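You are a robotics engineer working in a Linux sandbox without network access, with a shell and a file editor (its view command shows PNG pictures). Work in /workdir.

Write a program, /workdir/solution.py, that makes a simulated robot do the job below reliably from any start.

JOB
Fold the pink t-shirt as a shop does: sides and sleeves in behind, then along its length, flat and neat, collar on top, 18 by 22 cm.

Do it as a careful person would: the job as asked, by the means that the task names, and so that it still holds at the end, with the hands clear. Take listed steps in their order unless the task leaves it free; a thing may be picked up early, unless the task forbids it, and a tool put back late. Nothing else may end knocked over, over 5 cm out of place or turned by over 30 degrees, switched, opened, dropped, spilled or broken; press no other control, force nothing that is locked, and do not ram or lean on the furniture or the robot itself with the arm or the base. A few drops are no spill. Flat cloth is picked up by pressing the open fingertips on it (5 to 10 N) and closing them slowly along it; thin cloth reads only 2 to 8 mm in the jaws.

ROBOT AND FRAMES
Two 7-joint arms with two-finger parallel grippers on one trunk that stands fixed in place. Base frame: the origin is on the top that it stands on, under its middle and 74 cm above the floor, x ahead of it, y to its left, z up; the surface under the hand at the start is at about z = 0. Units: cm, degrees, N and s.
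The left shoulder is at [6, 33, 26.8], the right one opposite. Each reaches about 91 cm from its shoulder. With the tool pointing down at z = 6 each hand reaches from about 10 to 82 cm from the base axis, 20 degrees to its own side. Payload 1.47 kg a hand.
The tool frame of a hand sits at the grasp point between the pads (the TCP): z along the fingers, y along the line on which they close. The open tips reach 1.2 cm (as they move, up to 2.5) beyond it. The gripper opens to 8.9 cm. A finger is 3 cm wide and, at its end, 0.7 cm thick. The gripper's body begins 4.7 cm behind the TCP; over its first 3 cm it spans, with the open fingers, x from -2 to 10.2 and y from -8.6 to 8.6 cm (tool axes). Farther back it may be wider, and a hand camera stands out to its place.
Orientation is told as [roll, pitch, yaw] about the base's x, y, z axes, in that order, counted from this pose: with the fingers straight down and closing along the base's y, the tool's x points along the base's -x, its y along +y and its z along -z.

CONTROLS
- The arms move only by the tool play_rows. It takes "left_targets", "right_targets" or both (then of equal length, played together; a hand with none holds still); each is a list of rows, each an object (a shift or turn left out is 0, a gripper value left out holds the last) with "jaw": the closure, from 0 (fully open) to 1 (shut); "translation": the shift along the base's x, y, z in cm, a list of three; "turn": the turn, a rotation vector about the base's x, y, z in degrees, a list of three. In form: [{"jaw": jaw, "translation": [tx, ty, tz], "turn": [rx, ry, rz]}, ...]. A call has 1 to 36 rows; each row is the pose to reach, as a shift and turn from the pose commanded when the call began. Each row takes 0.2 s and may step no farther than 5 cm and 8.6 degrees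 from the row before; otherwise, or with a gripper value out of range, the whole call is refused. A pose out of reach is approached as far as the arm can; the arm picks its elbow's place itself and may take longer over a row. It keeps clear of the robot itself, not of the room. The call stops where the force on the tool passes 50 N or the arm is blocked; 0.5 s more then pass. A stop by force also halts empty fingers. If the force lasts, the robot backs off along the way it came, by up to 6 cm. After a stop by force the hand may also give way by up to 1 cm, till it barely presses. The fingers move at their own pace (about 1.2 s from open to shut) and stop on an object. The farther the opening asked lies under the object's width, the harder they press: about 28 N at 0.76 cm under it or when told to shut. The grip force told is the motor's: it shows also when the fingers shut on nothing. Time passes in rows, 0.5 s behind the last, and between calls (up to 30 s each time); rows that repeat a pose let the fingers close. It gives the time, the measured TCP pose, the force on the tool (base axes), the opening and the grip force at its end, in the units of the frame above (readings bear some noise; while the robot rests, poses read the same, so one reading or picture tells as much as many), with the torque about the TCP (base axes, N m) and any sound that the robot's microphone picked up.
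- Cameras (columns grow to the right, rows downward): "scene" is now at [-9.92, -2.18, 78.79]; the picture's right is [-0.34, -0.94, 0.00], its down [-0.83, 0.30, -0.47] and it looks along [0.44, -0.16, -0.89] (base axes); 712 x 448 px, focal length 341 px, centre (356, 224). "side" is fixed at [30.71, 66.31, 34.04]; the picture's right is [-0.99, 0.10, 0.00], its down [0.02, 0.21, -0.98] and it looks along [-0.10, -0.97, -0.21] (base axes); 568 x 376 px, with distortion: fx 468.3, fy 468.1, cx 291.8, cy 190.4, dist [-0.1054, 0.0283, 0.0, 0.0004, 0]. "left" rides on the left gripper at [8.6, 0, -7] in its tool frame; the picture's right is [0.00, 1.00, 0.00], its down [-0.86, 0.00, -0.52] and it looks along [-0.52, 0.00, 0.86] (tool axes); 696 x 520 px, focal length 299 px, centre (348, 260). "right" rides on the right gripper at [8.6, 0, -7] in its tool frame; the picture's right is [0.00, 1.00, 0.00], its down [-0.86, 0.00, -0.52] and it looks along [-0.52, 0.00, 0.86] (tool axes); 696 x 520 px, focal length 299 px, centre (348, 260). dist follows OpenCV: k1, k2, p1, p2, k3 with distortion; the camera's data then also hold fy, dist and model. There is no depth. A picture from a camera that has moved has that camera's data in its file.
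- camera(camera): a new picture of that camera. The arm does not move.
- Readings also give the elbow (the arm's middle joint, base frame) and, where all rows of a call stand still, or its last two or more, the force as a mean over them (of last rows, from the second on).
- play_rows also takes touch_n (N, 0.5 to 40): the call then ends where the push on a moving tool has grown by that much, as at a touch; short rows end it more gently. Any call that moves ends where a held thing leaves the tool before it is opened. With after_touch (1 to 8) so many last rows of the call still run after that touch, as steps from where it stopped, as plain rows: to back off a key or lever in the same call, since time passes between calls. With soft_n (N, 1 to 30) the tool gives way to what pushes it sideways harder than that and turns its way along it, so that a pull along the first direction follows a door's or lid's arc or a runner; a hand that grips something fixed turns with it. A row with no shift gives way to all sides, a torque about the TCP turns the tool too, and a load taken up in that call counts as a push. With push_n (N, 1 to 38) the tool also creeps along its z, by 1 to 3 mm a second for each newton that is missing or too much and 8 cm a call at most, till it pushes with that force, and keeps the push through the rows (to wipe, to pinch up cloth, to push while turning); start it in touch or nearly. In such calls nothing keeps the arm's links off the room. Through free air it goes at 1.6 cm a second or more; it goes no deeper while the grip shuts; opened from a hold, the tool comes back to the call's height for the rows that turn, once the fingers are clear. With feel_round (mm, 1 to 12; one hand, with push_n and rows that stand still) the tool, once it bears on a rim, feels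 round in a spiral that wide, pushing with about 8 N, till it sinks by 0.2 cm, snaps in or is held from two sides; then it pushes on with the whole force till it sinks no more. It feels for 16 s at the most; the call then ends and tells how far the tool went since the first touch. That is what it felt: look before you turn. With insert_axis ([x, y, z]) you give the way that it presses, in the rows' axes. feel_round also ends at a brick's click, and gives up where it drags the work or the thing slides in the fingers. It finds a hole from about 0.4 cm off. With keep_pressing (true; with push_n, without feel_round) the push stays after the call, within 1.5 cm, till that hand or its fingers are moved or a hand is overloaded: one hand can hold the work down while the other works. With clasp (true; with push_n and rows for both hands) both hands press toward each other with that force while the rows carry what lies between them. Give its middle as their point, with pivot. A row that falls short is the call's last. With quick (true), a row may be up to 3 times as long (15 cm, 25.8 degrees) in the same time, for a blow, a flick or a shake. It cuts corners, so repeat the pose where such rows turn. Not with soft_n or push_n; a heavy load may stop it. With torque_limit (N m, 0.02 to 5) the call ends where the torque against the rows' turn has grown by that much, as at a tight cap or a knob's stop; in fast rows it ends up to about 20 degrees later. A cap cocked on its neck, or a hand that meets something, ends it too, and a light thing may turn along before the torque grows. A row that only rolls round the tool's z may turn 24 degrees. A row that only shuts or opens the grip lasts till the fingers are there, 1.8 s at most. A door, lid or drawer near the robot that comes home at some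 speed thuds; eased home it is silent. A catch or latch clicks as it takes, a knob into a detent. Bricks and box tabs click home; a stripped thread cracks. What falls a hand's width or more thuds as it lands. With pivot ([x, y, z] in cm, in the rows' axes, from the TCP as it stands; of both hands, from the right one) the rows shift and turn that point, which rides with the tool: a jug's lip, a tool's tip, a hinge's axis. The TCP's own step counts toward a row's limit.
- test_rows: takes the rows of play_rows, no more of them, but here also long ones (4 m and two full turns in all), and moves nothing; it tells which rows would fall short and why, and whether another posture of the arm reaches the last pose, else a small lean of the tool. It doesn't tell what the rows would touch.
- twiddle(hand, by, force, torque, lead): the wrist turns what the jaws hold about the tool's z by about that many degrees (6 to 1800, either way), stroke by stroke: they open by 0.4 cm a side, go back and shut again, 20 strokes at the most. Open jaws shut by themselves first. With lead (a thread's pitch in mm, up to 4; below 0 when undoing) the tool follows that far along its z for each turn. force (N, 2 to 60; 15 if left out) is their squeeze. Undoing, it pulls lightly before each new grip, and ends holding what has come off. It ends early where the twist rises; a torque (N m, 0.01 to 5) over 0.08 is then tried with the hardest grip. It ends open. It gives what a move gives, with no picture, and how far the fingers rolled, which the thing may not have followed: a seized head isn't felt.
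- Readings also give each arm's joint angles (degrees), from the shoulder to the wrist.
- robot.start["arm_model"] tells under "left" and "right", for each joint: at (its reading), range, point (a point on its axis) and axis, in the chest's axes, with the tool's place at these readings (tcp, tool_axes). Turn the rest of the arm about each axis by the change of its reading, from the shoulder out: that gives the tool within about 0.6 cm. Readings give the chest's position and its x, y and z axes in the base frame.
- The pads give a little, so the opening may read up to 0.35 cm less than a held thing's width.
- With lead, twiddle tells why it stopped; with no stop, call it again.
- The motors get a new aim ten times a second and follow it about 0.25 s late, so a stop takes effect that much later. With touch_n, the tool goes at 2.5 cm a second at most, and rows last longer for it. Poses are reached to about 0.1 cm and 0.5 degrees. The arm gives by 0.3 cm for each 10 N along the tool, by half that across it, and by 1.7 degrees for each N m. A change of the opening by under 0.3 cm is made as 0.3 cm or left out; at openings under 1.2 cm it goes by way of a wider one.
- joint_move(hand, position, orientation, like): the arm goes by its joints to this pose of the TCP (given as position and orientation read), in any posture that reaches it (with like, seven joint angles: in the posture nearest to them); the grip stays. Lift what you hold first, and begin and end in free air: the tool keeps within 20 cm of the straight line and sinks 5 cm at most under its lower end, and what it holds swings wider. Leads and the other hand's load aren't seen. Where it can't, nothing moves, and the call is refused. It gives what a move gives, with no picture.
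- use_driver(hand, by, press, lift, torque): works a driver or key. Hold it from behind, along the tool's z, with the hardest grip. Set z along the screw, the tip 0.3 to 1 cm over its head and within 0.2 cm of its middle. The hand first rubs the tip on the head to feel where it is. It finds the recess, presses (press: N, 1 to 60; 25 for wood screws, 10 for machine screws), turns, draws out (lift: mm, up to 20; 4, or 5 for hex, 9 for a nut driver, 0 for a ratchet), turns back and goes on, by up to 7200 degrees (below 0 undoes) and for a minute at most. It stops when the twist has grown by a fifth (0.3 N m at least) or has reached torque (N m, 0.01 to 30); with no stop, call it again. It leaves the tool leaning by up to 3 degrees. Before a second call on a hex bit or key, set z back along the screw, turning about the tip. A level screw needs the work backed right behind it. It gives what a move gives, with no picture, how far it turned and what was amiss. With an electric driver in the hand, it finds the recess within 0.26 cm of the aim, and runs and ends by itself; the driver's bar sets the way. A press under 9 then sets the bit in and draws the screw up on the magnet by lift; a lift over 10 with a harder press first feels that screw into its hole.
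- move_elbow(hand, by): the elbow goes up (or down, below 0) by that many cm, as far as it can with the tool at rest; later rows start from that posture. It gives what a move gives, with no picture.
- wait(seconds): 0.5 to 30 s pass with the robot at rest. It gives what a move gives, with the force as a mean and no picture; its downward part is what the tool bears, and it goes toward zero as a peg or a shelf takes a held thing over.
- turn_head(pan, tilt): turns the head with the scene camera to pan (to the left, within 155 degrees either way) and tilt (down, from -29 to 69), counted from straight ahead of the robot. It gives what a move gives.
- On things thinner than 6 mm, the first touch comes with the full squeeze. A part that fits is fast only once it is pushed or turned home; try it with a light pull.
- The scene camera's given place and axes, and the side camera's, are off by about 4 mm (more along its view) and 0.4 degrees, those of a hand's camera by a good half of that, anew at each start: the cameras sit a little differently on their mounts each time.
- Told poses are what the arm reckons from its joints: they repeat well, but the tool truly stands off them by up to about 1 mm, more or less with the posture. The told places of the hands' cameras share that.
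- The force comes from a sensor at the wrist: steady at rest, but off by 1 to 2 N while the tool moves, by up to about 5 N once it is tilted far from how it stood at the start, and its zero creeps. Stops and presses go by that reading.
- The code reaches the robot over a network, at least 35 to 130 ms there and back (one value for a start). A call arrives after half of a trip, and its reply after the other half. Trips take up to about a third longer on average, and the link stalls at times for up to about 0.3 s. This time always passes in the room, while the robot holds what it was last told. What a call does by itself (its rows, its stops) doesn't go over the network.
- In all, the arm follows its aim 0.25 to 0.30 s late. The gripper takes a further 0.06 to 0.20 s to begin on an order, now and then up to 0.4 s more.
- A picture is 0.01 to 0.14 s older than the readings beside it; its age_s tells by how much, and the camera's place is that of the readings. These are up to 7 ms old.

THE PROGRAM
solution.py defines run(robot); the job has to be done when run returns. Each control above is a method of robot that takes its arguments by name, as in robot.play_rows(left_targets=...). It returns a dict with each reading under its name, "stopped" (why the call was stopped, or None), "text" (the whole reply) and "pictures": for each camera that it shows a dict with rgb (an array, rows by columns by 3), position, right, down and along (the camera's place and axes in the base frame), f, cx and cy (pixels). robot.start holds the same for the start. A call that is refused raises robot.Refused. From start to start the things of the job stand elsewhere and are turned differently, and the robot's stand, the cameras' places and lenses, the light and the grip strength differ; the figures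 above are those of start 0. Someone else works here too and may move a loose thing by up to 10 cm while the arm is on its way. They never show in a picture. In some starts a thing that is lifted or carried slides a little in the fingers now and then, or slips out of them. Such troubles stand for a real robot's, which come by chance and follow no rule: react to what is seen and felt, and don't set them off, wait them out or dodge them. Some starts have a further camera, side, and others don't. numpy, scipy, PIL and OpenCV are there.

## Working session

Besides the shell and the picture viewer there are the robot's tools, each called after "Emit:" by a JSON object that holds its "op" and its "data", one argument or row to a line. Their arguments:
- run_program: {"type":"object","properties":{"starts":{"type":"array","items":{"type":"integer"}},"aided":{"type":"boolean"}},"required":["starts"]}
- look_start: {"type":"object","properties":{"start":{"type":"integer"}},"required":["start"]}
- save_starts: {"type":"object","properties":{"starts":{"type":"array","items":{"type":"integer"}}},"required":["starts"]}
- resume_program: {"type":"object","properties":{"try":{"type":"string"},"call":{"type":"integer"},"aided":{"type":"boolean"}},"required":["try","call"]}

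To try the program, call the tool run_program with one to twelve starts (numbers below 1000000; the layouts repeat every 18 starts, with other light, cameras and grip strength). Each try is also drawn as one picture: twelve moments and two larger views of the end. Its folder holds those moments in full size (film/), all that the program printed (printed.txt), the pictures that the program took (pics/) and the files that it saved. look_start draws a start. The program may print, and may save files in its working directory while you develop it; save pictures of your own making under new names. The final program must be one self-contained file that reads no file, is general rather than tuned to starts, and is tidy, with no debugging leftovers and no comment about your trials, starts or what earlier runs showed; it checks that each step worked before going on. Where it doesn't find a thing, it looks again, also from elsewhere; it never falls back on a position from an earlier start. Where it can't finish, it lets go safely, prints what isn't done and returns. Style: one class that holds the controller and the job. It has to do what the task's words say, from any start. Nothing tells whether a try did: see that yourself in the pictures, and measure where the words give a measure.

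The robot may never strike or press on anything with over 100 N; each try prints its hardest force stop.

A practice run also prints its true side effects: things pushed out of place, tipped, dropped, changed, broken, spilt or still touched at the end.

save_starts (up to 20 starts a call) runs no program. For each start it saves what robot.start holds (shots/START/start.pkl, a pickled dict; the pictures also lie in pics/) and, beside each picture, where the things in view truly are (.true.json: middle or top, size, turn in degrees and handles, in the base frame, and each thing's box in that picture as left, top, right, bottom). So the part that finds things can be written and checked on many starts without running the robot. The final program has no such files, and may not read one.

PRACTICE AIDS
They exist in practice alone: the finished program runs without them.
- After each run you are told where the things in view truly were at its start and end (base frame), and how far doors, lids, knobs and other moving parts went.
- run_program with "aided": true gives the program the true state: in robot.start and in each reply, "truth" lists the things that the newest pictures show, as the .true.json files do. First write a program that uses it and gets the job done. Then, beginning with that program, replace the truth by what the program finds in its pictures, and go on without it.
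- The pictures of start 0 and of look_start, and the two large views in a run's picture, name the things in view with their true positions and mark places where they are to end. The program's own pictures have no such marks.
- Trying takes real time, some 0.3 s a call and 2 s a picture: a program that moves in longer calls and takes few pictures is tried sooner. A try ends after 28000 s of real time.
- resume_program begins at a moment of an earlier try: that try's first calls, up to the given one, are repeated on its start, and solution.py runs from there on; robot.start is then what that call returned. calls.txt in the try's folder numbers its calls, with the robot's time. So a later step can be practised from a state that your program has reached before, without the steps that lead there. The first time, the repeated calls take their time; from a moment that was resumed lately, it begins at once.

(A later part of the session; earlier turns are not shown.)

View /workdir/m1.png

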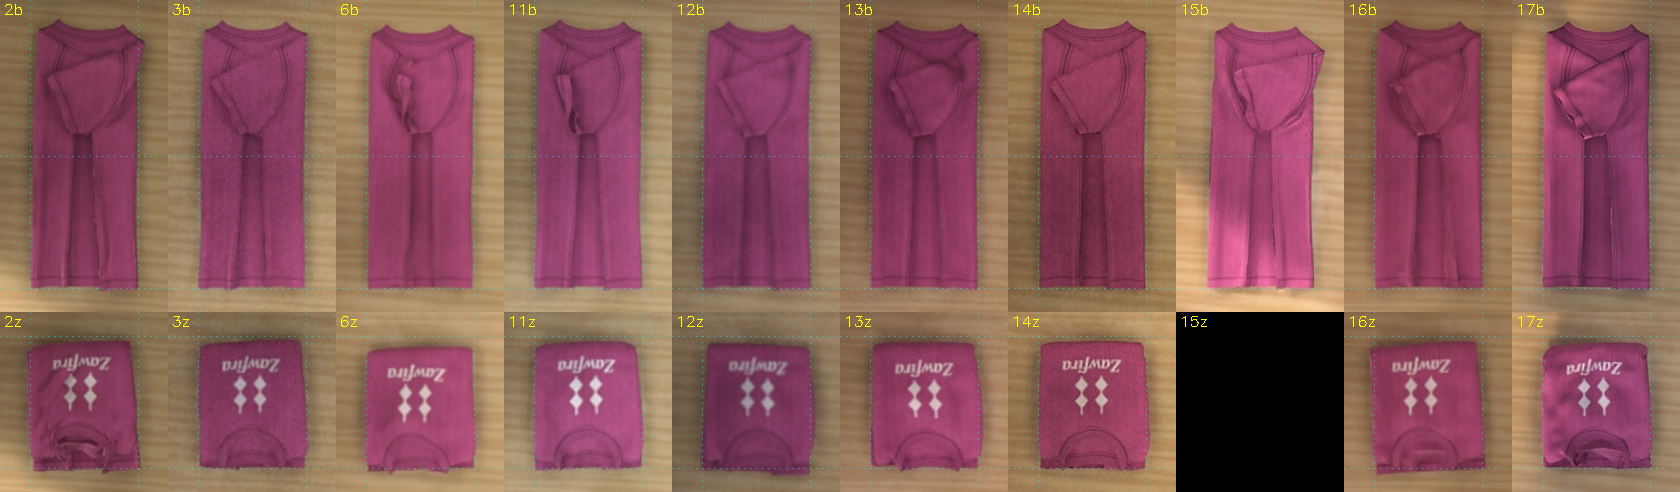

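```bash
cd /workdir; cat dev/core.py
```

```text
"""Fold a pink t-shirt as a shop does, with two arms.

The shirt lies on its front. It is slid square to the robot, both sides are folded
in over its back, the collar end is laid over onto the hem, and the packet is patted flat.

Units are cm, degrees and N. A pose is (fingertip point, rotation, opening).
The shirt's frame is (origin, angle): u runs from the middle of the hem to the collar,
v to the left.
"""
import cv2
import numpy as np
from scipy.optimize import minimize
from scipy.spatial.transform import Rotation

WIDTH, LENGTH = 18.0, 22.0
STRIP = WIDTH - 0.6  # the sides spread a little under the weight of the upper half
OVERHANG = 1.4  # of the collar's points beyond the hem, as laid

HANDS = ("left", "right")
SIDE = {"left": 1, "right": -1}
OTHER = {"left": "right", "right": "left"}
SHOULDER = (6.0, 33.0)
OPEN = 8.88
EMPTY = 0.15  # jaws that read less hold no cloth
TIP = 2.45  # from the TCP to the end of the shut fingers
CAMERA = np.array([-8.6, 0.0, 7.0 + TIP])
X, Y, Z = np.eye(3)

PINK = 0.18
SURVEY_HEIGHT = 60.0
TRIES = 4


class Trouble(Exception):
    """A step did not work out."""


class ShirtFolder:
    def __init__(self, robot):
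        self.robot = robot
        self.state = robot.start
        self.aim = None
        self.bias = np.zeros(2)
        self.table_edge = None
        self.seen = None
        self.frame = None
        self.half_width = None
        self.length = None
        self.folded = []

    # Geometry

    @staticmethod
    def turn(axis, degrees):
        return Rotation.from_rotvec(np.asarray(axis, float) * degrees, degrees=True)

    def lean(self, toward, degrees):
        """The turn that leans an upright hand's wrist toward a level direction."""
        return self.turn(np.cross(Z, toward), degrees)

    def spin(self, points, degrees):
        return np.asarray(points) @ self.turn(Z, -degrees).as_matrix()[:2, :2]

    def heading(self, u, v):
        return np.r_[self.spin([u, v], self.frame[1]), 0.0]

    def to_base(self, u, v, z=0.0):
        return np.r_[self.frame[0], z] + self.heading(u, v)

    def to_shirt(self, points):
        return self.spin(np.asarray(points)[..., :2] - self.frame[0], -self.frame[1])

    def shift_frame(self, u, v, degrees=0.0):
        self.frame = (self.to_base(u, v)[:2], self.frame[1] + degrees)

    @staticmethod
    def centroid(outline):
        m = cv2.moments(outline.astype(np.float32))
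        return np.array([m["m10"], m["m01"]]) / m["m00"]

    @staticmethod
    def depths(outline, points):
        """How far each point lies inside an outline; below zero outside it."""
        polygon = outline[::6].astype(np.float32)
        return np.array([cv2.pointPolygonTest(polygon, tuple(point), True) for point in points.tolist()])

    def match(self, outline, points, guess):
        """The shift and the turn about the origin that lay most of the points on an outline."""
        points = points[::len(points) // 120]

        def misfit(motion, reach):
            return np.minimum(self.depths(outline, self.spin(points, motion[2]) + motion[:2]) ** 2, reach ** 2).mean()

        for reach in (3.0, 0.6):
            simplex = guess + np.vstack([np.zeros(3), np.diag([1, 1, 3]) * reach / 2])
            guess = minimize(misfit, guess, args=(reach,), method="Nelder-Mead",
                             options={"initial_simplex": simplex, "xatol": 0.02, "fatol": 1e-3}).x
        return guess[:2], guess[2]

    @staticmethod
    def border(points, axis, sign, low, high):
        """The outermost coordinate along an axis, every half centimetre across it."""
        places, values = [], []
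        for place in np.arange(low, high + 0.01, 0.5):
            near = points[np.abs(points[:, 1 - axis] - place) < 0.25]
            if len(near):
                outermost = near[np.argmax(sign * near[:, axis])]
                places.append(outermost[1 - axis])
                values.append(outermost[axis])
        if len(places) < max(2, high - low):
            raise Trouble("an edge of the shirt is not where it should be")
        return np.array(places), np.array(values)

    def border_line(self, axis, sign, low, high):
        """An edge of the shirt as a straight line in its frame."""
        return np.poly1d(np.polyfit(*self.border(self.to_shirt(self.seen), axis, sign, low, high), 1))

    # Motion

    def rotation(self, hand):
        return Rotation.from_euler("xyz", self.state[hand + "_orientation"], degrees=True)

    def tip(self, hand):
        return np.array(self.state[hand + "_position"]) - self.rotation(hand).apply(TIP * Z)

    def holds(self, hand):
        return self.state[hand + "_finger_gap"] > EMPTY

    def send(self, rows, **options):
        targets = {hand + "_targets": rows[hand] for hand in rows}
        self.state = self.robot.play_rows(**targets, **options)

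    def row(self, hand, pose):
        tip, rotation, opening = pose
        shift = tip + rotation.apply(TIP * Z) - self.state[hand + "_position"]
        turn = (rotation * self.rotation(hand).inv()).as_rotvec(degrees=True)
        row = {"translation": shift.tolist(), "turn": turn.tolist()}
        if opening is not None:
            row["jaw"] = float(np.clip(1 - opening / OPEN, 0, 1))
        return row

    def move(self, *goals, step=4.4, **options):
        """Lead the fingertips through the goals, each a pose by hand, in even rows."""
        last = {hand: (self.tip(hand), self.rotation(hand)) for hand in goals[0]}
        path = []
        for goal in goals:
            shifts = {h: goal[h][0] - last[h][0] for h in last}
            turns = {h: (goal[h][1] * last[h][1].inv()).as_rotvec(degrees=True) for h in last}
            count = max(max(np.linalg.norm(shifts[h]) / step, np.linalg.norm(turns[h]) / 8) for h in last)
            count = max(1, int(np.ceil(count)))
            for share in np.arange(1, count + 1) / count:
                path.append({h: (last[h][0] + share * shifts[h], self.turn(turns[h], share) * last[h][1], goal[h][2])
                             for h in last})
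            last = goal
        for first in range(0, len(path), 36):
            part = path[first:first + 36]
            self.send({h: [self.row(h, poses[h]) for poses in part] for h in last}, **options)
            for hand, (tip, rotation, _) in part[-1].items():
                astray = np.degrees((rotation * self.rotation(hand).inv()).magnitude())
                if np.linalg.norm(tip - self.tip(hand)) > 1.2 or astray > 5:
                    raise Trouble(f"a hand fell short ({self.state['stopped'] or 'out of reach'})")

    def travel(self, hand, tip, rotation):
        """Go a long way by the joints, into a posture with the elbow up: long rows let it drift to the wall."""
        place = tip + rotation.apply(TIP * Z)
        angles = rotation.as_euler("xyz", degrees=True)
        inward = np.degrees(np.arctan2(SHOULDER[1] - SIDE[hand] * place[1], place[0] - SHOULDER[0]))
        like = [inward, 0, 0, 130, 0, 60, inward + SIDE[hand] * (angles[2] % 360 - 180)]
        self.state = self.robot.joint_move(hand=hand, position=place.tolist(), orientation=angles.tolist(),
                                           like=np.clip(like, -170, 170).tolist())
        if np.linalg.norm(tip - self.tip(hand)) > 1.2:
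            raise Trouble(f"the {hand} arm fell short ({self.state['stopped']})")

    def rest(self, hand):
        tip = np.array([34.0, 34.0 * SIDE[hand], 25.0])
        if np.linalg.norm(tip - self.tip(hand)) > 1.2:
            self.travel(hand, tip, self.turn(Z, 180))

    def withdraw(self):
        """Raise the hands off the table and take them to the sides, the farther one first."""
        low = [hand for hand in HANDS if self.tip(hand)[2] < 10]
        if low:
            self.move(*[{h: (np.maximum(self.tip(h), [x, -np.inf, z]) + SIDE[h] * apart * Y, self.rotation(h), None) for h in low}
                        for x, apart, z in ((0, 0, 5.5), (18, 1, 11))])
        for hand in sorted(HANDS, key=lambda h: -self.tip(h)[0]):
            self.rest(hand)

    def let_go(self):
        """Open the fingers that hold cloth and withdraw."""
        shut = [hand for hand in HANDS if self.state[hand + "_finger_gap"] < 1.0]
        if shut:
            self.move({h: (self.tip(h), self.rotation(h), 4.0) for h in shut})
        self.withdraw()

    # Seeing

    @staticmethod
    def tints(picture):
        """How pink and how wooden each pixel is."""
        red, green, blue = cv2.split(cv2.GaussianBlur(picture["rgb"].astype(np.float32), (0, 0), 0.8))
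        total = red + green + blue + 15
        return (red + blue - 2 * green) / total, (green - blue) / total

    @staticmethod
    def ground(picture, pixels, height):
        """Where the rays of these pixels meet a level plane."""
        across = (np.asarray(pixels, float) - [picture["cx"], picture["cy"]]) / picture["f"]
        rays = picture["along"] + across @ np.array([picture["right"], picture["down"]])
        reach = (height - picture["position"][2]) / np.minimum(rays[:, 2:], -1e-3)
        return (picture["position"] + reach * rays)[:, :2]

    @staticmethod
    def sample(picture, image, points):
        """The image's values at these points of the table, NaN outside the picture."""
        rays = np.concatenate([points, np.zeros_like(points[..., :1])], -1) - picture["position"]
        scale = picture["f"] / np.maximum(rays @ picture["along"], 1e-3)
        columns = picture["cx"] + scale * (rays @ picture["right"])
        rows = picture["cy"] + scale * (rays @ picture["down"])
        return cv2.remap(image, columns.astype(np.float32), rows.astype(np.float32), cv2.INTER_LINEAR,
                         borderValue=float("nan"))

    def picture(self, camera):
        picture = dict(self.robot.camera(camera=camera)["pictures"][camera])
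        for key in ("position", "right", "down", "along"):
            picture[key] = np.asarray(picture[key], float)
        return picture

    def outline(self, picture, height):
        """The outline of the largest pink patch, on a level plane, or None."""
        zoom = 3
        pink = cv2.resize(self.tints(picture)[0], None, fx=zoom, fy=zoom, interpolation=cv2.INTER_CUBIC)
        mask = cv2.morphologyEx((pink > PINK).astype(np.uint8), cv2.MORPH_OPEN, np.ones((3, 3)))
        contours = cv2.findContours(mask, cv2.RETR_EXTERNAL, cv2.CHAIN_APPROX_NONE)[0]
        if not contours:
            return None
        pixels = (max(contours, key=cv2.contourArea)[:, 0] + 0.5) / zoom - 0.5
        outline = self.ground(picture, pixels, height)
        return outline if 100 < cv2.contourArea(outline.astype(np.float32)) < 3000 else None

    def locate(self):
        """Find the shirt with the head camera and aim the overhead view at it."""
        for pan, tilt in ((0, 58), (30, 58), (-30, 58), (0, 40), (0, 69)):
            self.state = self.robot.turn_head(pan=pan, tilt=tilt)
            outline = self.outline(self.picture("scene"), 0.3)
            if outline is not None:
                self.aim = np.clip(self.centroid(outline), [40, -8], [46, 15])
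                return
        raise Trouble("the shirt is not to be seen")

    def overhead(self, height, yaw=180):
        """A picture from above with the left hand's camera, and the outline in it."""
        rotation = self.turn(Z, yaw) * self.turn(Y, 17)
        for _ in range(2):
            tip = np.r_[self.aim, SURVEY_HEIGHT] - rotation.apply(CAMERA)
            self.travel("left", tip, rotation)
            self.move({"left": (tip, rotation, OPEN)})
            picture = self.picture("left")
            outline = self.outline(picture, height)
            if outline is not None:
                return picture, outline
            self.rest("left")
            self.locate()
        raise Trouble("the shirt is not to be seen from above")

    def calibrate(self):
        """The camera's error turns with the hand, so two views a quarter turn apart tell it."""
        for _ in range(TRIES):
            self.locate()
            turned = self.overhead(0.3, 90)[1]
            picture, outline = self.overhead(0.3)
            shift, degrees = self.match(outline - self.aim, turned - self.aim, np.zeros(3))
            if np.linalg.norm(shift) < 1.5 and abs(degrees) < 1.0:
                self.bias = (shift + self.spin(shift, -90)) / 2
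                self.seen = outline - self.bias
                self.find_table_edge(picture)
                return
            self.rest("left")
        raise Trouble("two views of the shirt do not agree")

    def find_table_edge(self, picture):
        """The far edge of the table, where the wall begins; as far as the picture shows, if none is in it."""
        xs = np.arange(self.centroid(self.seen)[0], 90, 0.2)
        grid = np.stack(np.meshgrid(xs, self.aim[1] + np.arange(-36.0, 36.0), indexing="ij"), -1)
        pink, wood = (self.sample(picture, tint, grid + self.bias) for tint in self.tints(picture))
        shown = np.isfinite(wood).mean(1) > 0.8
        profile = np.nanmedian(np.where(pink < 0.08, wood, np.nan)[shown], 1)
        beyond = np.flatnonzero(profile < np.median(profile[:50]) - 0.035)
        self.table_edge = xs[shown][beyond[0] if len(beyond) else -1]

    def survey(self, height=0.5):
        """Take the hands away and see the shirt's outline from above."""
        if min(self.tip(hand)[2] for hand in HANDS) < 20:
            self.withdraw()
        self.seen = self.overhead(height)[1] - self.bias

    def moved(self, thickness):
        """Whether the hand cameras show the shirt away from its last outline."""
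        corner = self.seen.min(0) - 20
        canvas = np.zeros((900, 900), np.uint8)
        cv2.fillPoly(canvas, [np.int32((self.seen - corner) * 8)], 1)
        outside = (cv2.distanceTransform(1 - canvas, cv2.DIST_L2, 5) - cv2.distanceTransform(canvas, cv2.DIST_L2, 5)) / 8
        pixels = np.mgrid[2:696:4, 2:290:4].reshape(2, -1).T
        for hand in HANDS:
            picture = self.picture(hand)
            pink, wood = (tint[pixels[:, 1], pixels[:, 0]] for tint in self.tints(picture))
            low, high = (self.ground(picture, pixels, z) for z in (0.0, thickness))
            near = np.linalg.norm(low - picture["position"][:2], axis=1) < 1.3 * picture["position"][2]
            low, high = (outside[tuple(np.clip(np.int32((p - corner) * 8), 0, 899).T[::-1])] for p in (low, high))
            wrong = ((pink > 0.28) & (np.minimum(low, high) > 1.0)) | ((pink < 0.08) & (wood > 0.04) & (low < -1.0))
            if (wrong & near).sum() > 40:
                return True
        return False

    # Measuring

    def align(self, *sides):
        """Set the frame by the hem and by the lower half of one open side, or of both sides."""
        lines = [self.border_line(1, side, 2, 0.45 * self.length) - side * self.half_width for side in sides]
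        middle = (lines[0] + lines[-1]) / 2
        self.shift_frame(0, middle(0), np.degrees(middle[1]))
        self.shift_frame(self.border_line(0, -1, -6, 6)(0), 0)

    def measure(self):
        """Find the frame and the size of the open shirt, whose outline is symmetric."""
        centre = self.centroid(self.seen)
        probes = self.seen[::len(self.seen) // 80] - centre

        def asymmetry(angle):
            return np.abs(self.depths(self.seen, centre + self.spin(probes * [1, -1], 2 * angle))).mean()

        self.frame = (centre, min(np.arange(-90.0, 90.0), key=asymmetry))
        points = self.to_shirt(self.seen)
        if points[np.argmax(np.abs(points[:, 1])), 0] < 0:
            self.shift_frame(0, 0, -180 if self.frame[1] > 0 else 180)
        self.shift_frame(self.to_shirt(self.seen)[:, 0].min(), 0)
        self.length = self.to_shirt(self.seen)[:, 0].max()
        left, right = (self.border_line(1, side, 2, 0.45 * self.length) for side in (1, -1))
        self.half_width = (left - right)(0.25 * self.length) / 2
        self.align(1, -1)
        self.length = self.to_shirt(self.seen)[:, 0].max()
        if asymmetry(self.frame[1]) > 0.6:
            raise Trouble("the shirt does not lie open")

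    def track(self, shape):
        """Survey the shirt and carry the frame along; tells whether it still has this outline."""
        self.survey()
        guess = self.centroid(self.to_shirt(self.seen)) - self.centroid(shape)
        shift, degrees = self.match(self.to_shirt(self.seen), shape, np.r_[guess, 0])
        self.shift_frame(*shift, degrees)
        points = self.to_shirt(self.seen)
        return max(np.abs(self.depths(a, b[::10])).max() for a, b in ((points, shape), (shape, points))) < 2.2

    def cuff(self, side):
        """The upper end of a sleeve's cuff, and the way from there to its lower end."""
        points = self.to_shirt(self.seen) * [1, side]
        sleeve = points[points[:, 1] > self.half_width + 1.5]
        if len(sleeve) < 50:
            raise Trouble("a sleeve does not lie open")
        upper, lower = sleeve[np.argmax(sleeve @ [0.25, 1])], sleeve[np.argmax(sleeve @ [-1, 0.25])]
        return upper * [1, side], (lower - upper) * [1, side] / np.linalg.norm(lower - upper)

    def follow_hem(self):
        """Set the frame by the hem's corners as the hand cameras show them, if the lower half has been drawn along."""
        corners = []
        for hand in HANDS:
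            outline = self.outline(self.picture(hand), 0.8)
            if outline is None:
                return
            points = self.to_shirt(outline)
            corners.append(points[np.argmax(points @ [-1, SIDE[hand]])])
        middle, across = np.mean(corners, 0), corners[0] - corners[1]
        self.note("hem", middle, across)
        if abs(np.linalg.norm(across) - STRIP) < 2.5 and np.linalg.norm(middle) > 0.8:
            self.shift_frame(*middle, np.degrees(np.arctan2(-across[0], across[1])))

    # Handling

    def approach(self, poses, thickness):
        """Bring the fingertips just over the shirt and see that it still lies as it did."""
        self.rest("left")
        for hand in sorted(poses, key=lambda h: poses[h][0][0]):
            self.travel(hand, poses[hand][0] + [0, 3 * SIDE[hand], 12], poses[hand][1])
        self.move({h: (tip + (thickness + 2.5) * Z, rotation, opening) for h, (tip, rotation, opening) in poses.items()})
        if self.moved(thickness):
            raise Trouble("the shirt has been moved")

    def press(self, poses, force, rows=4):
        self.move({h: (tip + 0.3 * Z, rotation, opening) for h, (tip, rotation, opening) in poses.items()}, step=2.0)
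        self.send({hand: [{}] * rows for hand in poses}, push_n=force)

    def slide(self, shift, degrees):
        """Press on the shirt with both hands, and shift it and turn it about its middle."""
        middle, angle = self.to_base(self.length / 2, 0)[:2], self.frame[1]
        reach = STRIP / 2 - 2 if self.folded else self.half_width - 4.5

        def poses(share, heights):
            about = self.turn(Z, (angle if self.folded else angle / 2) + degrees * share)
            return {h: (np.r_[middle + share * shift, heights[h]] + about.apply(SIDE[h] * reach * Y),
                        about * self.turn(Z, -90 * SIDE[h]), OPEN) for h in HANDS}

        start = poses(0, dict.fromkeys(HANDS, -0.7 if self.folded else -1.0))
        self.approach(start, 2.0 if self.folded else 0.6)
        self.press(start, 4)
        heights = {hand: self.tip(hand)[2] for hand in HANDS}
        self.move(*[poses(share, heights) for share in (0.25, 0.5, 0.75, 1)], step=1.6, push_n=4)
        self.frame = (middle + shift, angle + degrees)
        self.shift_frame(-self.length / 2, 0)

    def pinch(self, grips, thickness, force):
        """Pinch up cloth. A grip is the inner pad's place, the way to the outer pad, the rotation and the opening.

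        The hand follows the outer finger's travel by half, so the inner finger stays put and the shirt with it.
        """
        poses = {h: (place + outward * opening / 2, rotation, opening)
                 for h, (place, outward, rotation, opening) in grips.items()}
        self.approach(poses, thickness)
        self.press(poses, force)
        rows = {}
        for hand, (_, outward, _, opening) in grips.items():
            gaps = np.r_[np.linspace(opening, 1.25, 4)[1:], 0, 0]
            rows[hand] = [{"jaw": float(1 - gap / OPEN), "translation": (outward * (max(gap, 0.4) - opening) / 2).tolist()}
                          for gap in gaps]
        self.send(rows, push_n=force)

    def carry(self, arc, start, end):
        """Lead the cloth along part of an arc."""
        self.move(*[arc(share) for share in np.linspace(start, end, int(np.ceil(abs(end - start) * 16)) + 1)[1:]])
        if not all(self.holds(hand) for hand in HANDS):
            raise Trouble("the cloth is not in the fingers")

    def lay_down(self, poses, strokes):
        """Open the fingers and stroke the pinched edge out flat."""
        self.move({h: (tip, rotation, 5.0) for h, (tip, rotation, _) in poses.items()})
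        self.move({h: (tip + strokes[h], rotation, None) for h, (tip, rotation, _) in poses.items()}, step=1.5)

    # The job

    def square_up(self):
        """Slide the shirt in front of the robot, with room for the hands at the wall."""
        goal = np.array([min(20.0, self.table_edge - self.length - 5.5) + self.length / 2, 1.0])
        for _ in range(TRIES):
            shift = goal - self.to_base(self.length / 2, 0)[:2]
            slack = 2.0 if self.folded else 1.0
            if shift[0] > -1.0 and np.linalg.norm(shift) < 1.2 * slack and abs(self.frame[1]) < 2.5 * slack:
                return
            shape = self.to_shirt(self.seen)
            self.slide(shift, np.clip(-self.frame[1], -45, 45))
            self.aim = goal + [1, 0]
            if not self.track(shape):
                raise Trouble("the shirt has wrinkled")
        raise Trouble("the shirt does not follow the hands")

    def fold_line(self, side):
        """Where to fold a side, as v(u): the second fold makes up for the first one's error."""
        if not self.folded:
            return np.poly1d([side * STRIP / 2])
        ends = np.array([0.0, self.length])
        errors = self.border_line(1, -side, 2, self.length - 5)(ends) + side * STRIP / 2
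        return np.poly1d(np.polyfit(ends, side * STRIP / 2 + np.clip(errors, -0.8, 0.8), 1))

    def fold_side(self, near):
        """Fold one side in over the back: the near hand takes the cuff, the other the side seam at the hem."""
        side, far = SIDE[near], OTHER[near]
        self.align(*([side] if self.folded else [1, -1]))
        line = self.fold_line(side)
        corner, along_cuff = self.cuff(side)
        outward = {far: np.array([0.0, side]), near: side * np.array([along_cuff[1], -along_cuff[0]])}
        edges = {far: np.array([3.5, self.border_line(1, side, 2, 8)(3.5)]), near: corner + 4.6 * along_cuff}
        openings, insets = {far: 3.0, near: 2.4}, {far: 0.9, near: 0.6}
        spots = {h: edges[h] - (openings[h] + insets[h]) * outward[h] for h in HANDS}
        slants = {h: side * np.degrees(np.arcsin(-outward[h][0])) for h in HANDS}
        short = {far: np.array([0.0, 1.25 * side]), near: np.array([1.1, 2.95 * side])}
        heights = {far: 1.8, near: 2.3 if self.folded else 2.0}

        def arc(share):
            poses = {}
            for hand, spot in spots.items():
                radius = abs(spot[1] - line(spot[0]))
                way = 2 * side * radius * np.array([line[1], -1]) + short[hand]
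                z = 0.25 + 0.72 * radius * np.sin(np.pi * share) + (heights[hand] - 0.25) * share
                poses[hand] = (self.to_base(*(spot + way * (1 - np.cos(np.pi * share)) / 2), z),
                               self.turn(Z, self.frame[1] + 180 + slants[hand] * (1 - 2 * share)), None)
            return poses

        self.pinch({h: (tip, self.heading(*outward[h]), rotation, openings[h]) for h, (tip, rotation, _) in arc(0).items()},
                   1.6 if self.folded else 0.6, 9)
        self.carry(arc, 0, 0.16)
        self.carry(arc, 0.16, 1)
        self.lay_down(arc(1), {h: self.heading(*outward[h] * [1, -1]) * reach - 0.3 * Z for h, reach in ((far, 6), (near, 7))})
        self.survey()
        self.align(*([1, -1] if self.folded else [-side]))
        reach = side * self.border(self.to_shirt(self.seen), 1, side, 1, self.length - 5)[1]
        self.note("reach", reach.min(), reach.max())
        if np.abs(reach - STRIP / 2).max() > 2.0:
            raise Trouble(f"the {near} side is not folded straight")
        self.folded.append(side)

    def fold_length(self):
        """Take the shirt by both shoulders and roll the collar end over onto the hem.

        The way is low, so that the sleeves cannot fall out, but not so low that it drags the lower half.
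        """
        self.align(1, -1)
        points = self.to_shirt(self.seen)
        slant, opening, height = 35.0, 3.4, 2.4
        spots, outward, corners = {}, {}, {}
        for hand, side in SIDE.items():
            outward[hand] = self.spin([1, 0], side * slant)
            along = self.spin(outward[hand], side * 90)
            corners[hand] = points[np.argmax(points @ [1, side])]
            middle = corners[hand] @ along - 0.8
            edge = (points @ outward[hand])[np.abs(points @ along - middle) < 1.5].max()
            spots[hand] = middle * along + (edge + 0.4 - opening) * outward[hand]
        off_centre = (corners["left"][1] + corners["right"][1]) / 2
        ends = {h: np.array([points[:, 0].max() - u - OVERHANG, v - off_centre]) for h, (u, v) in spots.items()}
        splay = np.clip(4 * (12 - spots["left"][1] + spots["right"][1]), 0, 8)
        self.note("spots", spots["left"], spots["right"], off_centre, splay)

        def facing(hand, share):
            return self.turn(Z, self.frame[1] + SIDE[hand] * (slant * (1 - 2 * share) - 90))

        def arc(share):
            poses = {}
            for hand, spot in spots.items():
                way = ends[hand] - spot
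                z = 0.4 + 0.19 * abs(way[0]) * abs(np.sin(np.pi * share)) ** 0.6 + (height - 0.4) * share
                poses[hand] = (self.to_base(*(spot + way * (1 - np.cos(np.pi * share)) / 2), z),
                               self.lean(self.heading(0, SIDE[hand]), 6 + splay) * facing(hand, share), None)
            return poses

        self.pinch({h: (self.to_base(*spots[h], 0.4), self.heading(*outward[h]),
                        self.lean(self.heading(0, SIDE[h]), splay) * self.lean(self.heading(*outward[h]), 5) * facing(h, 0),
                        opening) for h in HANDS}, 2.0, 8)
        self.carry(arc, 0, 0.1)
        self.carry(arc, 0.1, 0.78)
        self.follow_hem()
        self.carry(arc, 0.78, 1)
        reach = np.clip(self.frame[0][0] - 9.5, 3, 6.5)
        self.lay_down(arc(1), {h: self.heading(*self.spin([-reach, 0], -25 * SIDE[h])) - 0.2 * Z for h in HANDS})
        self.pat()

    def pat(self):
        """Press the shoulders, the sides and the fold flat."""
        for u in (2.8, LENGTH / 2, LENGTH - 3):
            poses = {h: (self.to_base(u, SIDE[h] * 6.6, 1.5), self.turn(Z, self.frame[1] - 90 * SIDE[h]), 1.5) for h in HANDS}
            self.move({h: (self.tip(h) * [1, 1, 0] + 5.5 * Z, self.rotation(h), None) for h in HANDS},
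                      {h: (tip + 4 * Z, rotation, opening) for h, (tip, rotation, opening) in poses.items()})
            self.press(poses, 8, rows=5)

    def inspect(self):
        """Measure the packet from above."""
        self.survey(1.2)
        self.rest("left")
        points = self.to_shirt(self.seen).astype(np.float32)
        width, length = sorted(cv2.minAreaRect(points)[1])
        fill = cv2.contourArea(points) / (width * length)
        print(f"The packet measures {width:.1f} by {length:.1f} cm and fills {fill:.0%} of that.")
        if abs(width - WIDTH) > 2 or abs(length - LENGTH) > 2 or fill < 0.85:
            raise Trouble("the packet is not neat")

    def attempt(self, step, *arguments):
        """Do a fold; after a mishap, let go, see how the shirt lies and try again."""
        shape = self.to_shirt(self.seen)
        for left in reversed(range(TRIES)):
            try:
                self.square_up()
                return step(*arguments)
            except Trouble as trouble:
                if not left:
                    raise
                print(f"Trying again: {trouble}.")
                self.let_go()
                if not self.track(shape):
                    raise

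    def run(self):
        try:
            for hand in HANDS:
                self.rest(hand)
            self.calibrate()
            self.measure()
            for hand in HANDS:
                self.attempt(self.fold_side, hand)
            self.attempt(self.fold_length)
            self.inspect()
        except (Trouble, self.robot.Refused) as trouble:
            print(f"The shirt is not folded as asked: {trouble}.")
            self.let_go()

    def note(self, *a):
        pass
```

```bash
cd /workdir; cat dev/dbg.py; cat dev/e11.py; cat dev/build.sh; cat dev/lay.py | head -30; cat dev/sum.py; cat dev/tops.py; cat dev/mont.py
```

```text
import time,builtins,inspect as _insp
_log=open('log.txt','a')
def log(*a,**k):
    builtins.print(*a,**k,file=_log); _log.flush()
def print(*a):
    builtins.print(*a); log('PRINT',*a)
class Dev(ShirtFolder):
    def __init__(s,robot):
        super().__init__(robot); s.t0=time.time(); s.truth=(robot.start.get('truth') or [None])[0]; s.n=0
    def note(s,*a):
        with np.printoptions(precision=1,suppress=True): log('  *',*[round(float(x),2) if isinstance(x,(float,np.floating)) else x for x in a])
    def line(s,tag,hands):
        st=s.state
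        log(f"[{tag}] t={st['clock']} {st['stopped'] or ''}",end='')
        for h in hands:
            with np.printoptions(suppress=True): log(' |',h[0],np.round(s.tip(h),1),'Fz',st[h+'_ft_force'][2],'gap',st[h+'_finger_gap'],'e',round(st[h+'_elbow'][1]),'j',np.round(st[h+'_joint angles']).astype(int).tolist(),end='')
        log()
        extra=[l for l in st['text'].split('\n') if 'out of reach' in l or l.startswith(('sound','note'))]
        if extra: log('    >>',extra)
    def send(s,rows,**o):
        super().send(rows,**o)
        s.line([f.function for f in _insp.stack()[1:6] if f.function not in ('move','send','<module>')][0],rows)
    def travel(s,hand,*a):
        try: super().travel(hand,*a)
        finally: s.line('travel',[hand])
    def shots(s,*cams):
        for c in cams:
            try: r=s.robot.camera(camera=c)
            except s.robot.Refused: pass
    def picture(s,camera):
        r=s.robot.camera(camera=camera)
        if r.get('truth'): s.truth=r['truth'][0]
        p=dict(r['pictures'][camera])
        for key in ("position", "right", "down", "along"): p[key]=np.asarray(p[key],float)
        s.last=p
        return p
    def tell(s):
        t=s.truth
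        if t: s.note('truth',np.round(s.to_shirt(np.array(t['own_corners'])),1).tolist(),np.round(s.to_shirt(np.array(t['neck'])),1),'z',[c[2] for c in t['own_corners']],t['neck'][2],t['top_z'],t['lies_open'])
    def profile(s,hi=42):
        p=s.to_shirt(s.seen)
        for sd in (1,-1):
            u,v=s.border(p,1,sd,1,hi); s.note('side',sd,np.interp(np.arange(1,hi+1,4),u,v))
    def layout(s):
        return int(np.argmin(np.linalg.norm(np.array(LAY)-s.truth['neck'][:2],axis=1)))
    def keep(s,name,w=14):
        p=s.last; c=s.to_base(0,0); um=48 if name<'x' else 26; sc=12
        u=np.arange(um,-4,-1/sc); v=np.arange(w,-w,-1/sc); V,U=np.meshgrid(v,u)
        G=c[:2]+U[...,None]*s.heading(1,0)[:2]+V[...,None]*s.heading(0,1)[:2]+s.bias
        q=dict(p); q['position']=p['position']-[0,0,1.0 if name<'x' else 1.5]
        im=np.nan_to_num(s.sample(q,p['rgb'].astype('f4'),G)).clip(0,255).astype('u1')[:,:,::-1].copy()
        for vv in (-9,9):
            for y in range(0,im.shape[0],12): cv2.line(im,((w-vv)*sc,y),((w-vv)*sc,y+2),(255,255,0))
        for uu in (0,22):
            for x in range(0,im.shape[1],12): cv2.line(im,(x,(um-uu)*sc),(x+2,(um-uu)*sc),(255,255,0))
        cv2.imwrite(f'top_{name}.png',im)
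    def measure(s):
        super().measure(); s.note('open',s.frame[0],s.frame[1],s.half_width,s.length,'bias',s.bias,'edge',s.table_edge); s.tell()
    def track(s,shape):
        r=super().track(shape); p=s.to_shirt(s.seen); s.n+=1
        s.note('track',r,max(np.abs(s.depths(a, b[::10])).max() for a, b in ((p, shape), (shape, p))),s.frame[0],s.frame[1]); s.keep(f't{s.n}',28); return r
    def fold_side(s,near,*a):
        try: super().fold_side(near,*a)
        finally: s.keep('a' if near=='left' else 'b')
        s.tell(); s.profile()
    def inspect(s):
        try: super().inspect()
        finally: s.keep('z'); s.tell(); s.shots('side')
def run(robot):
    s=Dev(robot); log('  * nominal'); s.run()
#!/bin/bash
cd /workdir; cat dev/core.py dev/lay.py dev/dbg.py dev/$1.py > solution.py; python3 -c "import ast;ast.parse(open('solution.py').read())"; date
LAY=[[59.5, -10.7], [68.1, -3.5], [52.4, 4.6], [49.1, 15.6], [60.6, -9.9], [66.5, -7.4], [68.3, 3.7], [62.7, 7.9], [65.9, -22.4], [64.2, 3.0], [62.4, 2.3], [57.1, 1.6], [60.1, -1.8], [51.0, -8.6], [68.5, 2.7], [63.8, -0.6], [59.3, -1.3], [68.0, -7.5]]
import sys,glob,re,numpy as np
for d in sorted(glob.glob(f'/workdir/runs/{sys.argv[1]}_start*'),key=lambda d:int(d.split('start')[-1])):
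    T=open(d+'/log.txt').read().split('\n')
    print('==',d.split('start')[-1],T[0][4:].replace("'",'').replace(': ','='),end='')
    gaps=[re.findall(r'gap ([\d.]+)',l) for l in T if l.startswith('[pinch')]
    S=[np.array(re.findall(r'-?\d+\.\d*',l),float) for l in T if re.match(r'  \* side -?1',l)]
    out='   gaps '+' '.join('/'.join(g) for g in gaps)
    if len(S)>=4: out+=f' first {S[0][[0,5,10]]} width {(S[-2]-S[-1])[[0,5,10]].round(1)}'
    e=[int(x) for l in T for x in re.findall(r' e (-?\d+)',l)]
    print(out,'elb',min(e,default=0),max(e,default=0))
    tr=[l for l in T if '* truth' in l]
    print('  ',*[l[4:] for l in T if l.startswith(('  * hem','  * spots'))],'j3max',max(abs(int(x)) for l in T for x in re.findall(r' j \[-?\d+, -?\d+, (-?\d+)',l)))
    if len(tr)>1: print('  ',tr[-1][10:].replace(', ',' '))
    for l in T:
        if ('PRINT' in l and 'measures' not in l) or '>>' in l or 'stopped' in l: print('   !',l[:200])
import sys,glob,cv2,numpy as np,os
# tops.py run name[,name] [cols]
run=sys.argv[1]; rows=[]
ds=sorted(glob.glob(f'/workdir/runs/{run}_start*'),key=lambda d:int(d.split('start')[-1]))
w=int(sys.argv[3]) if len(sys.argv)>3 else 200
for n in sys.argv[2].split(','):
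    ims=[]
    for d in ds:
        f=f'{d}/top_{n}.png'
        im=cv2.imread(f) if os.path.exists(f) else np.zeros((336,336,3),'u1')
        im=cv2.resize(im,(w,int(w*im.shape[0]/im.shape[1])),interpolation=cv2.INTER_AREA); cv2.putText(im,d.split('start')[-1]+n,(3,14),0,.5,(0,255,255),1); ims.append(im)
    H=max(i.shape[0] for i in ims); ims=[np.pad(i,((0,H-i.shape[0]),(0,0),(0,0))) for i in ims]
    per=max(1,1700//w)
    for i in range(0,len(ims),per): rows.append(np.hstack(ims[i:i+per]))
W=max(r.shape[1] for r in rows)
cv2.imwrite('/workdir/m1.png',np.vstack([np.pad(r,((0,0),(0,W-r.shape[1]),(0,0))) for r in rows]))
import sys,glob,cv2,numpy as np,os
# usage: mont.py rundir cols width name-patterns...
d=sys.argv[1]; cols=int(sys.argv[2]); w=int(sys.argv[3])
fs=[]
for p in sys.argv[4:]:
    fs+=sorted(glob.glob(f'{d}/pics/{p}.png')) or sorted(glob.glob(f'{d}/{p}.png'))
ims=[]
for f in fs:
    im=cv2.imread(f); im=cv2.resize(im,(w,int(w*im.shape[0]/im.shape[1])),interpolation=cv2.INTER_AREA if w<im.shape[1] else cv2.INTER_CUBIC)
    cv2.putText(im,os.path.basename(f)[:-4],(5,18),0,.6,(0,255,255),2); ims.append(im)
H=max(i.shape[0] for i in ims)
ims=[np.pad(i,((0,H-i.shape[0]),(0,0),(0,0))) for i in ims]
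while len(ims)%cols: ims.append(np.zeros_like(ims[0]))
cv2.imwrite('/workdir/m0.png',np.vstack([np.hstack(ims[i:i+cols]) for i in range(0,len(ims),cols)]))
```

```bash
cd /workdir; python3 dev/sum.py 017; python3 dev/tops.py 017 a,b,z 170
```

```text
== 2 nominal   gaps 0.43/0.47 0.43/0.35 0.35/0.35 first [8.4 8.7 9. ] width [17.9 17.3 17.9] elb -37 40
   spots [41.2  5.2] [39.2 -7.7] -1.22 0.0 hem [-0.4 -0.3] [ 0.2 17.1] j3max 31
   [[-0.6 -3.2] [-0.1 1.9] [9.2 -5.7] [11.3 3.9]] [3.  1.3] z [1.9 1.7 1.5 0.9] 1.1 3.3 0.27
== 3 nominal   gaps 0.44/0.4 0.44/0.48 0.36/0.36 first [8.9 8.5 8.5] width [17.6 17.2 17.4] elb -37 40
   spots [41.1  5.4] [40.5 -6.7] -0.65 0.0 hem [-0.2  0.1] [ 0.3 17.2] j3max 29
   [[0.1 -1.9] [-0.3 2.2] [8.8 -6.5] [10.1 4.0]] [0.8 0.1] z [1.9 1.9 1.6 0.9] 1.4 3.2 0.26
== 6 nominal   gaps 0.34/0.3 0.42/0.46 0.46/0.3 first [8.7 8.3 8.2] width [17.5 17.2 17.4] elb -37 38
   spots [40.5  5.6] [39.9 -6.5] -0.47 0.0 hem [-0.   0.2] [-0.2 17.3] j3max 19
   [[-0.1 -1.8] [-0.3 2.5] [7.3 -5.5] [10.0 3.1]] [-0.   0.8] z [1.7 1.3 1.6 0.9] 1.4 3.2 0.26
== 11 nominal   gaps 0.38/0.38 0.38/0.45 0.35/0.38 first [8.6 8.5 8.8] width [18.  17.3 17.2] elb -38 39
   spots [41.1  5.5] [40.7 -6.3] -0.42 0.96 hem [-0.3 -0.1] [-0.2 17.6] j3max 31
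   [[-0.3 -2.1] [0.1 2.3] [8.1 -5.9] [11.4 4.2]] [1. 0.] z [1.2 1.8 1.6 0.9] 0.8 3.3 0.26
== 12 nominal   gaps 0.38/0.38 0.45/0.45 0.38/0.35 first [8.3 8.5 8.8] width [18.  17.5 17.4] elb -36 39
   spots [40.8  5.5] [40.1 -6.7] -0.6 0.0 hem [ 0.  -0.1] [ 0.1 17.8] j3max 22
   [[-1.2 -3.1] [-0.1 2.2] [8.7 -5.2] [10.7 3.1]] [ 0.4 -0.2] z [1.8 1.8 1.3 0.9] 1.2 3.4 0.27
== 13 nominal   gaps 0.39/0.39 0.39/0.39 0.36/0.31 first [8.3 8.6 8.9] width [17.8 17.4 17.5] elb -38 39
   spots [40.9  5.5] [40.4 -6.7] -0.59 0.0 hem [-0.1  0.6] [ 0.6 17.5] j3max 21
   [[0.2 -3.1] [0.9 1.8] [8.3 -3.6] [13.0 1.9]] [ 0.4 -0.7] z [1.6 1.6 1.8 1.1] 1.7 3.3 0.27
== 14 nominal   gaps 0.44/0.4 0.4/0.47 0.32/0.36 first [8.3 8.6 9. ] width [17.5 17.4 17.5] elb -36 38
   spots [41.2  5.7] [40.8 -6.3] -0.32 0.0 hem [0.3 0.1] [ 0.  17.3] j3max 21
   [[-0.1 -1.9] [0.4 1.8] [8.1 -6.2] [9.7 4.2]] [0.9 0.1] z [1.2 1.7 1.6 0.9] 1.3 3.1 0.26
== 15 nominal   gaps 0.36/0.45 0.45/0.48 elb -33 34
   j3max 19
   [[0.0 -16.7] [0.2 1.5] [34.8 -6.4] [34.8 -25.0]] [43.   0.4] z [0.2 1.8 1.3 0.2] 0.2 2.8 0.77
   ! PRINT Trying again: the right side is not folded straight.
   ! PRINT The shirt is not folded as asked: the right side is not folded straight.
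== 16 nominal   gaps 0.45/0.35 0.38/0.35 0.32/0.35 first [8.1 8.4 8.4] width [18.  17.9 17.3] elb -37 38
   spots [41.2  5.7] [40.6 -6.2] -0.29 0.39 hem [ 0.5 -0. ] [ 0.  18.4] j3max 22
   [[-0.3 -3.9] [-0.4 1.9] [8.7 -5.9] [9.0 4.2]] [1.4 1. ] z [1.5 1.7 1.5 0.9] 1.0 2.9 0.27
== 17 nominal   gaps 0.44/0.4 0.44/0.48 0.48/0.4 first [8.1 8.5 9. ] width [17.9 17.5 17.4] elb -36 38
   spots [40.7  5.8] [40.2 -6.3] -0.26 0.0 hem [0.4 0.4] [ 0.3 17.9] j3max 20
   [[-0.2 -3.6] [0.7 1.9] [8.0 -5.7] [10.0 5.0]] [ 2.2 -0.2] z [1.5 1.7 1.6 0.9] 0.6 3.6 0.25
```

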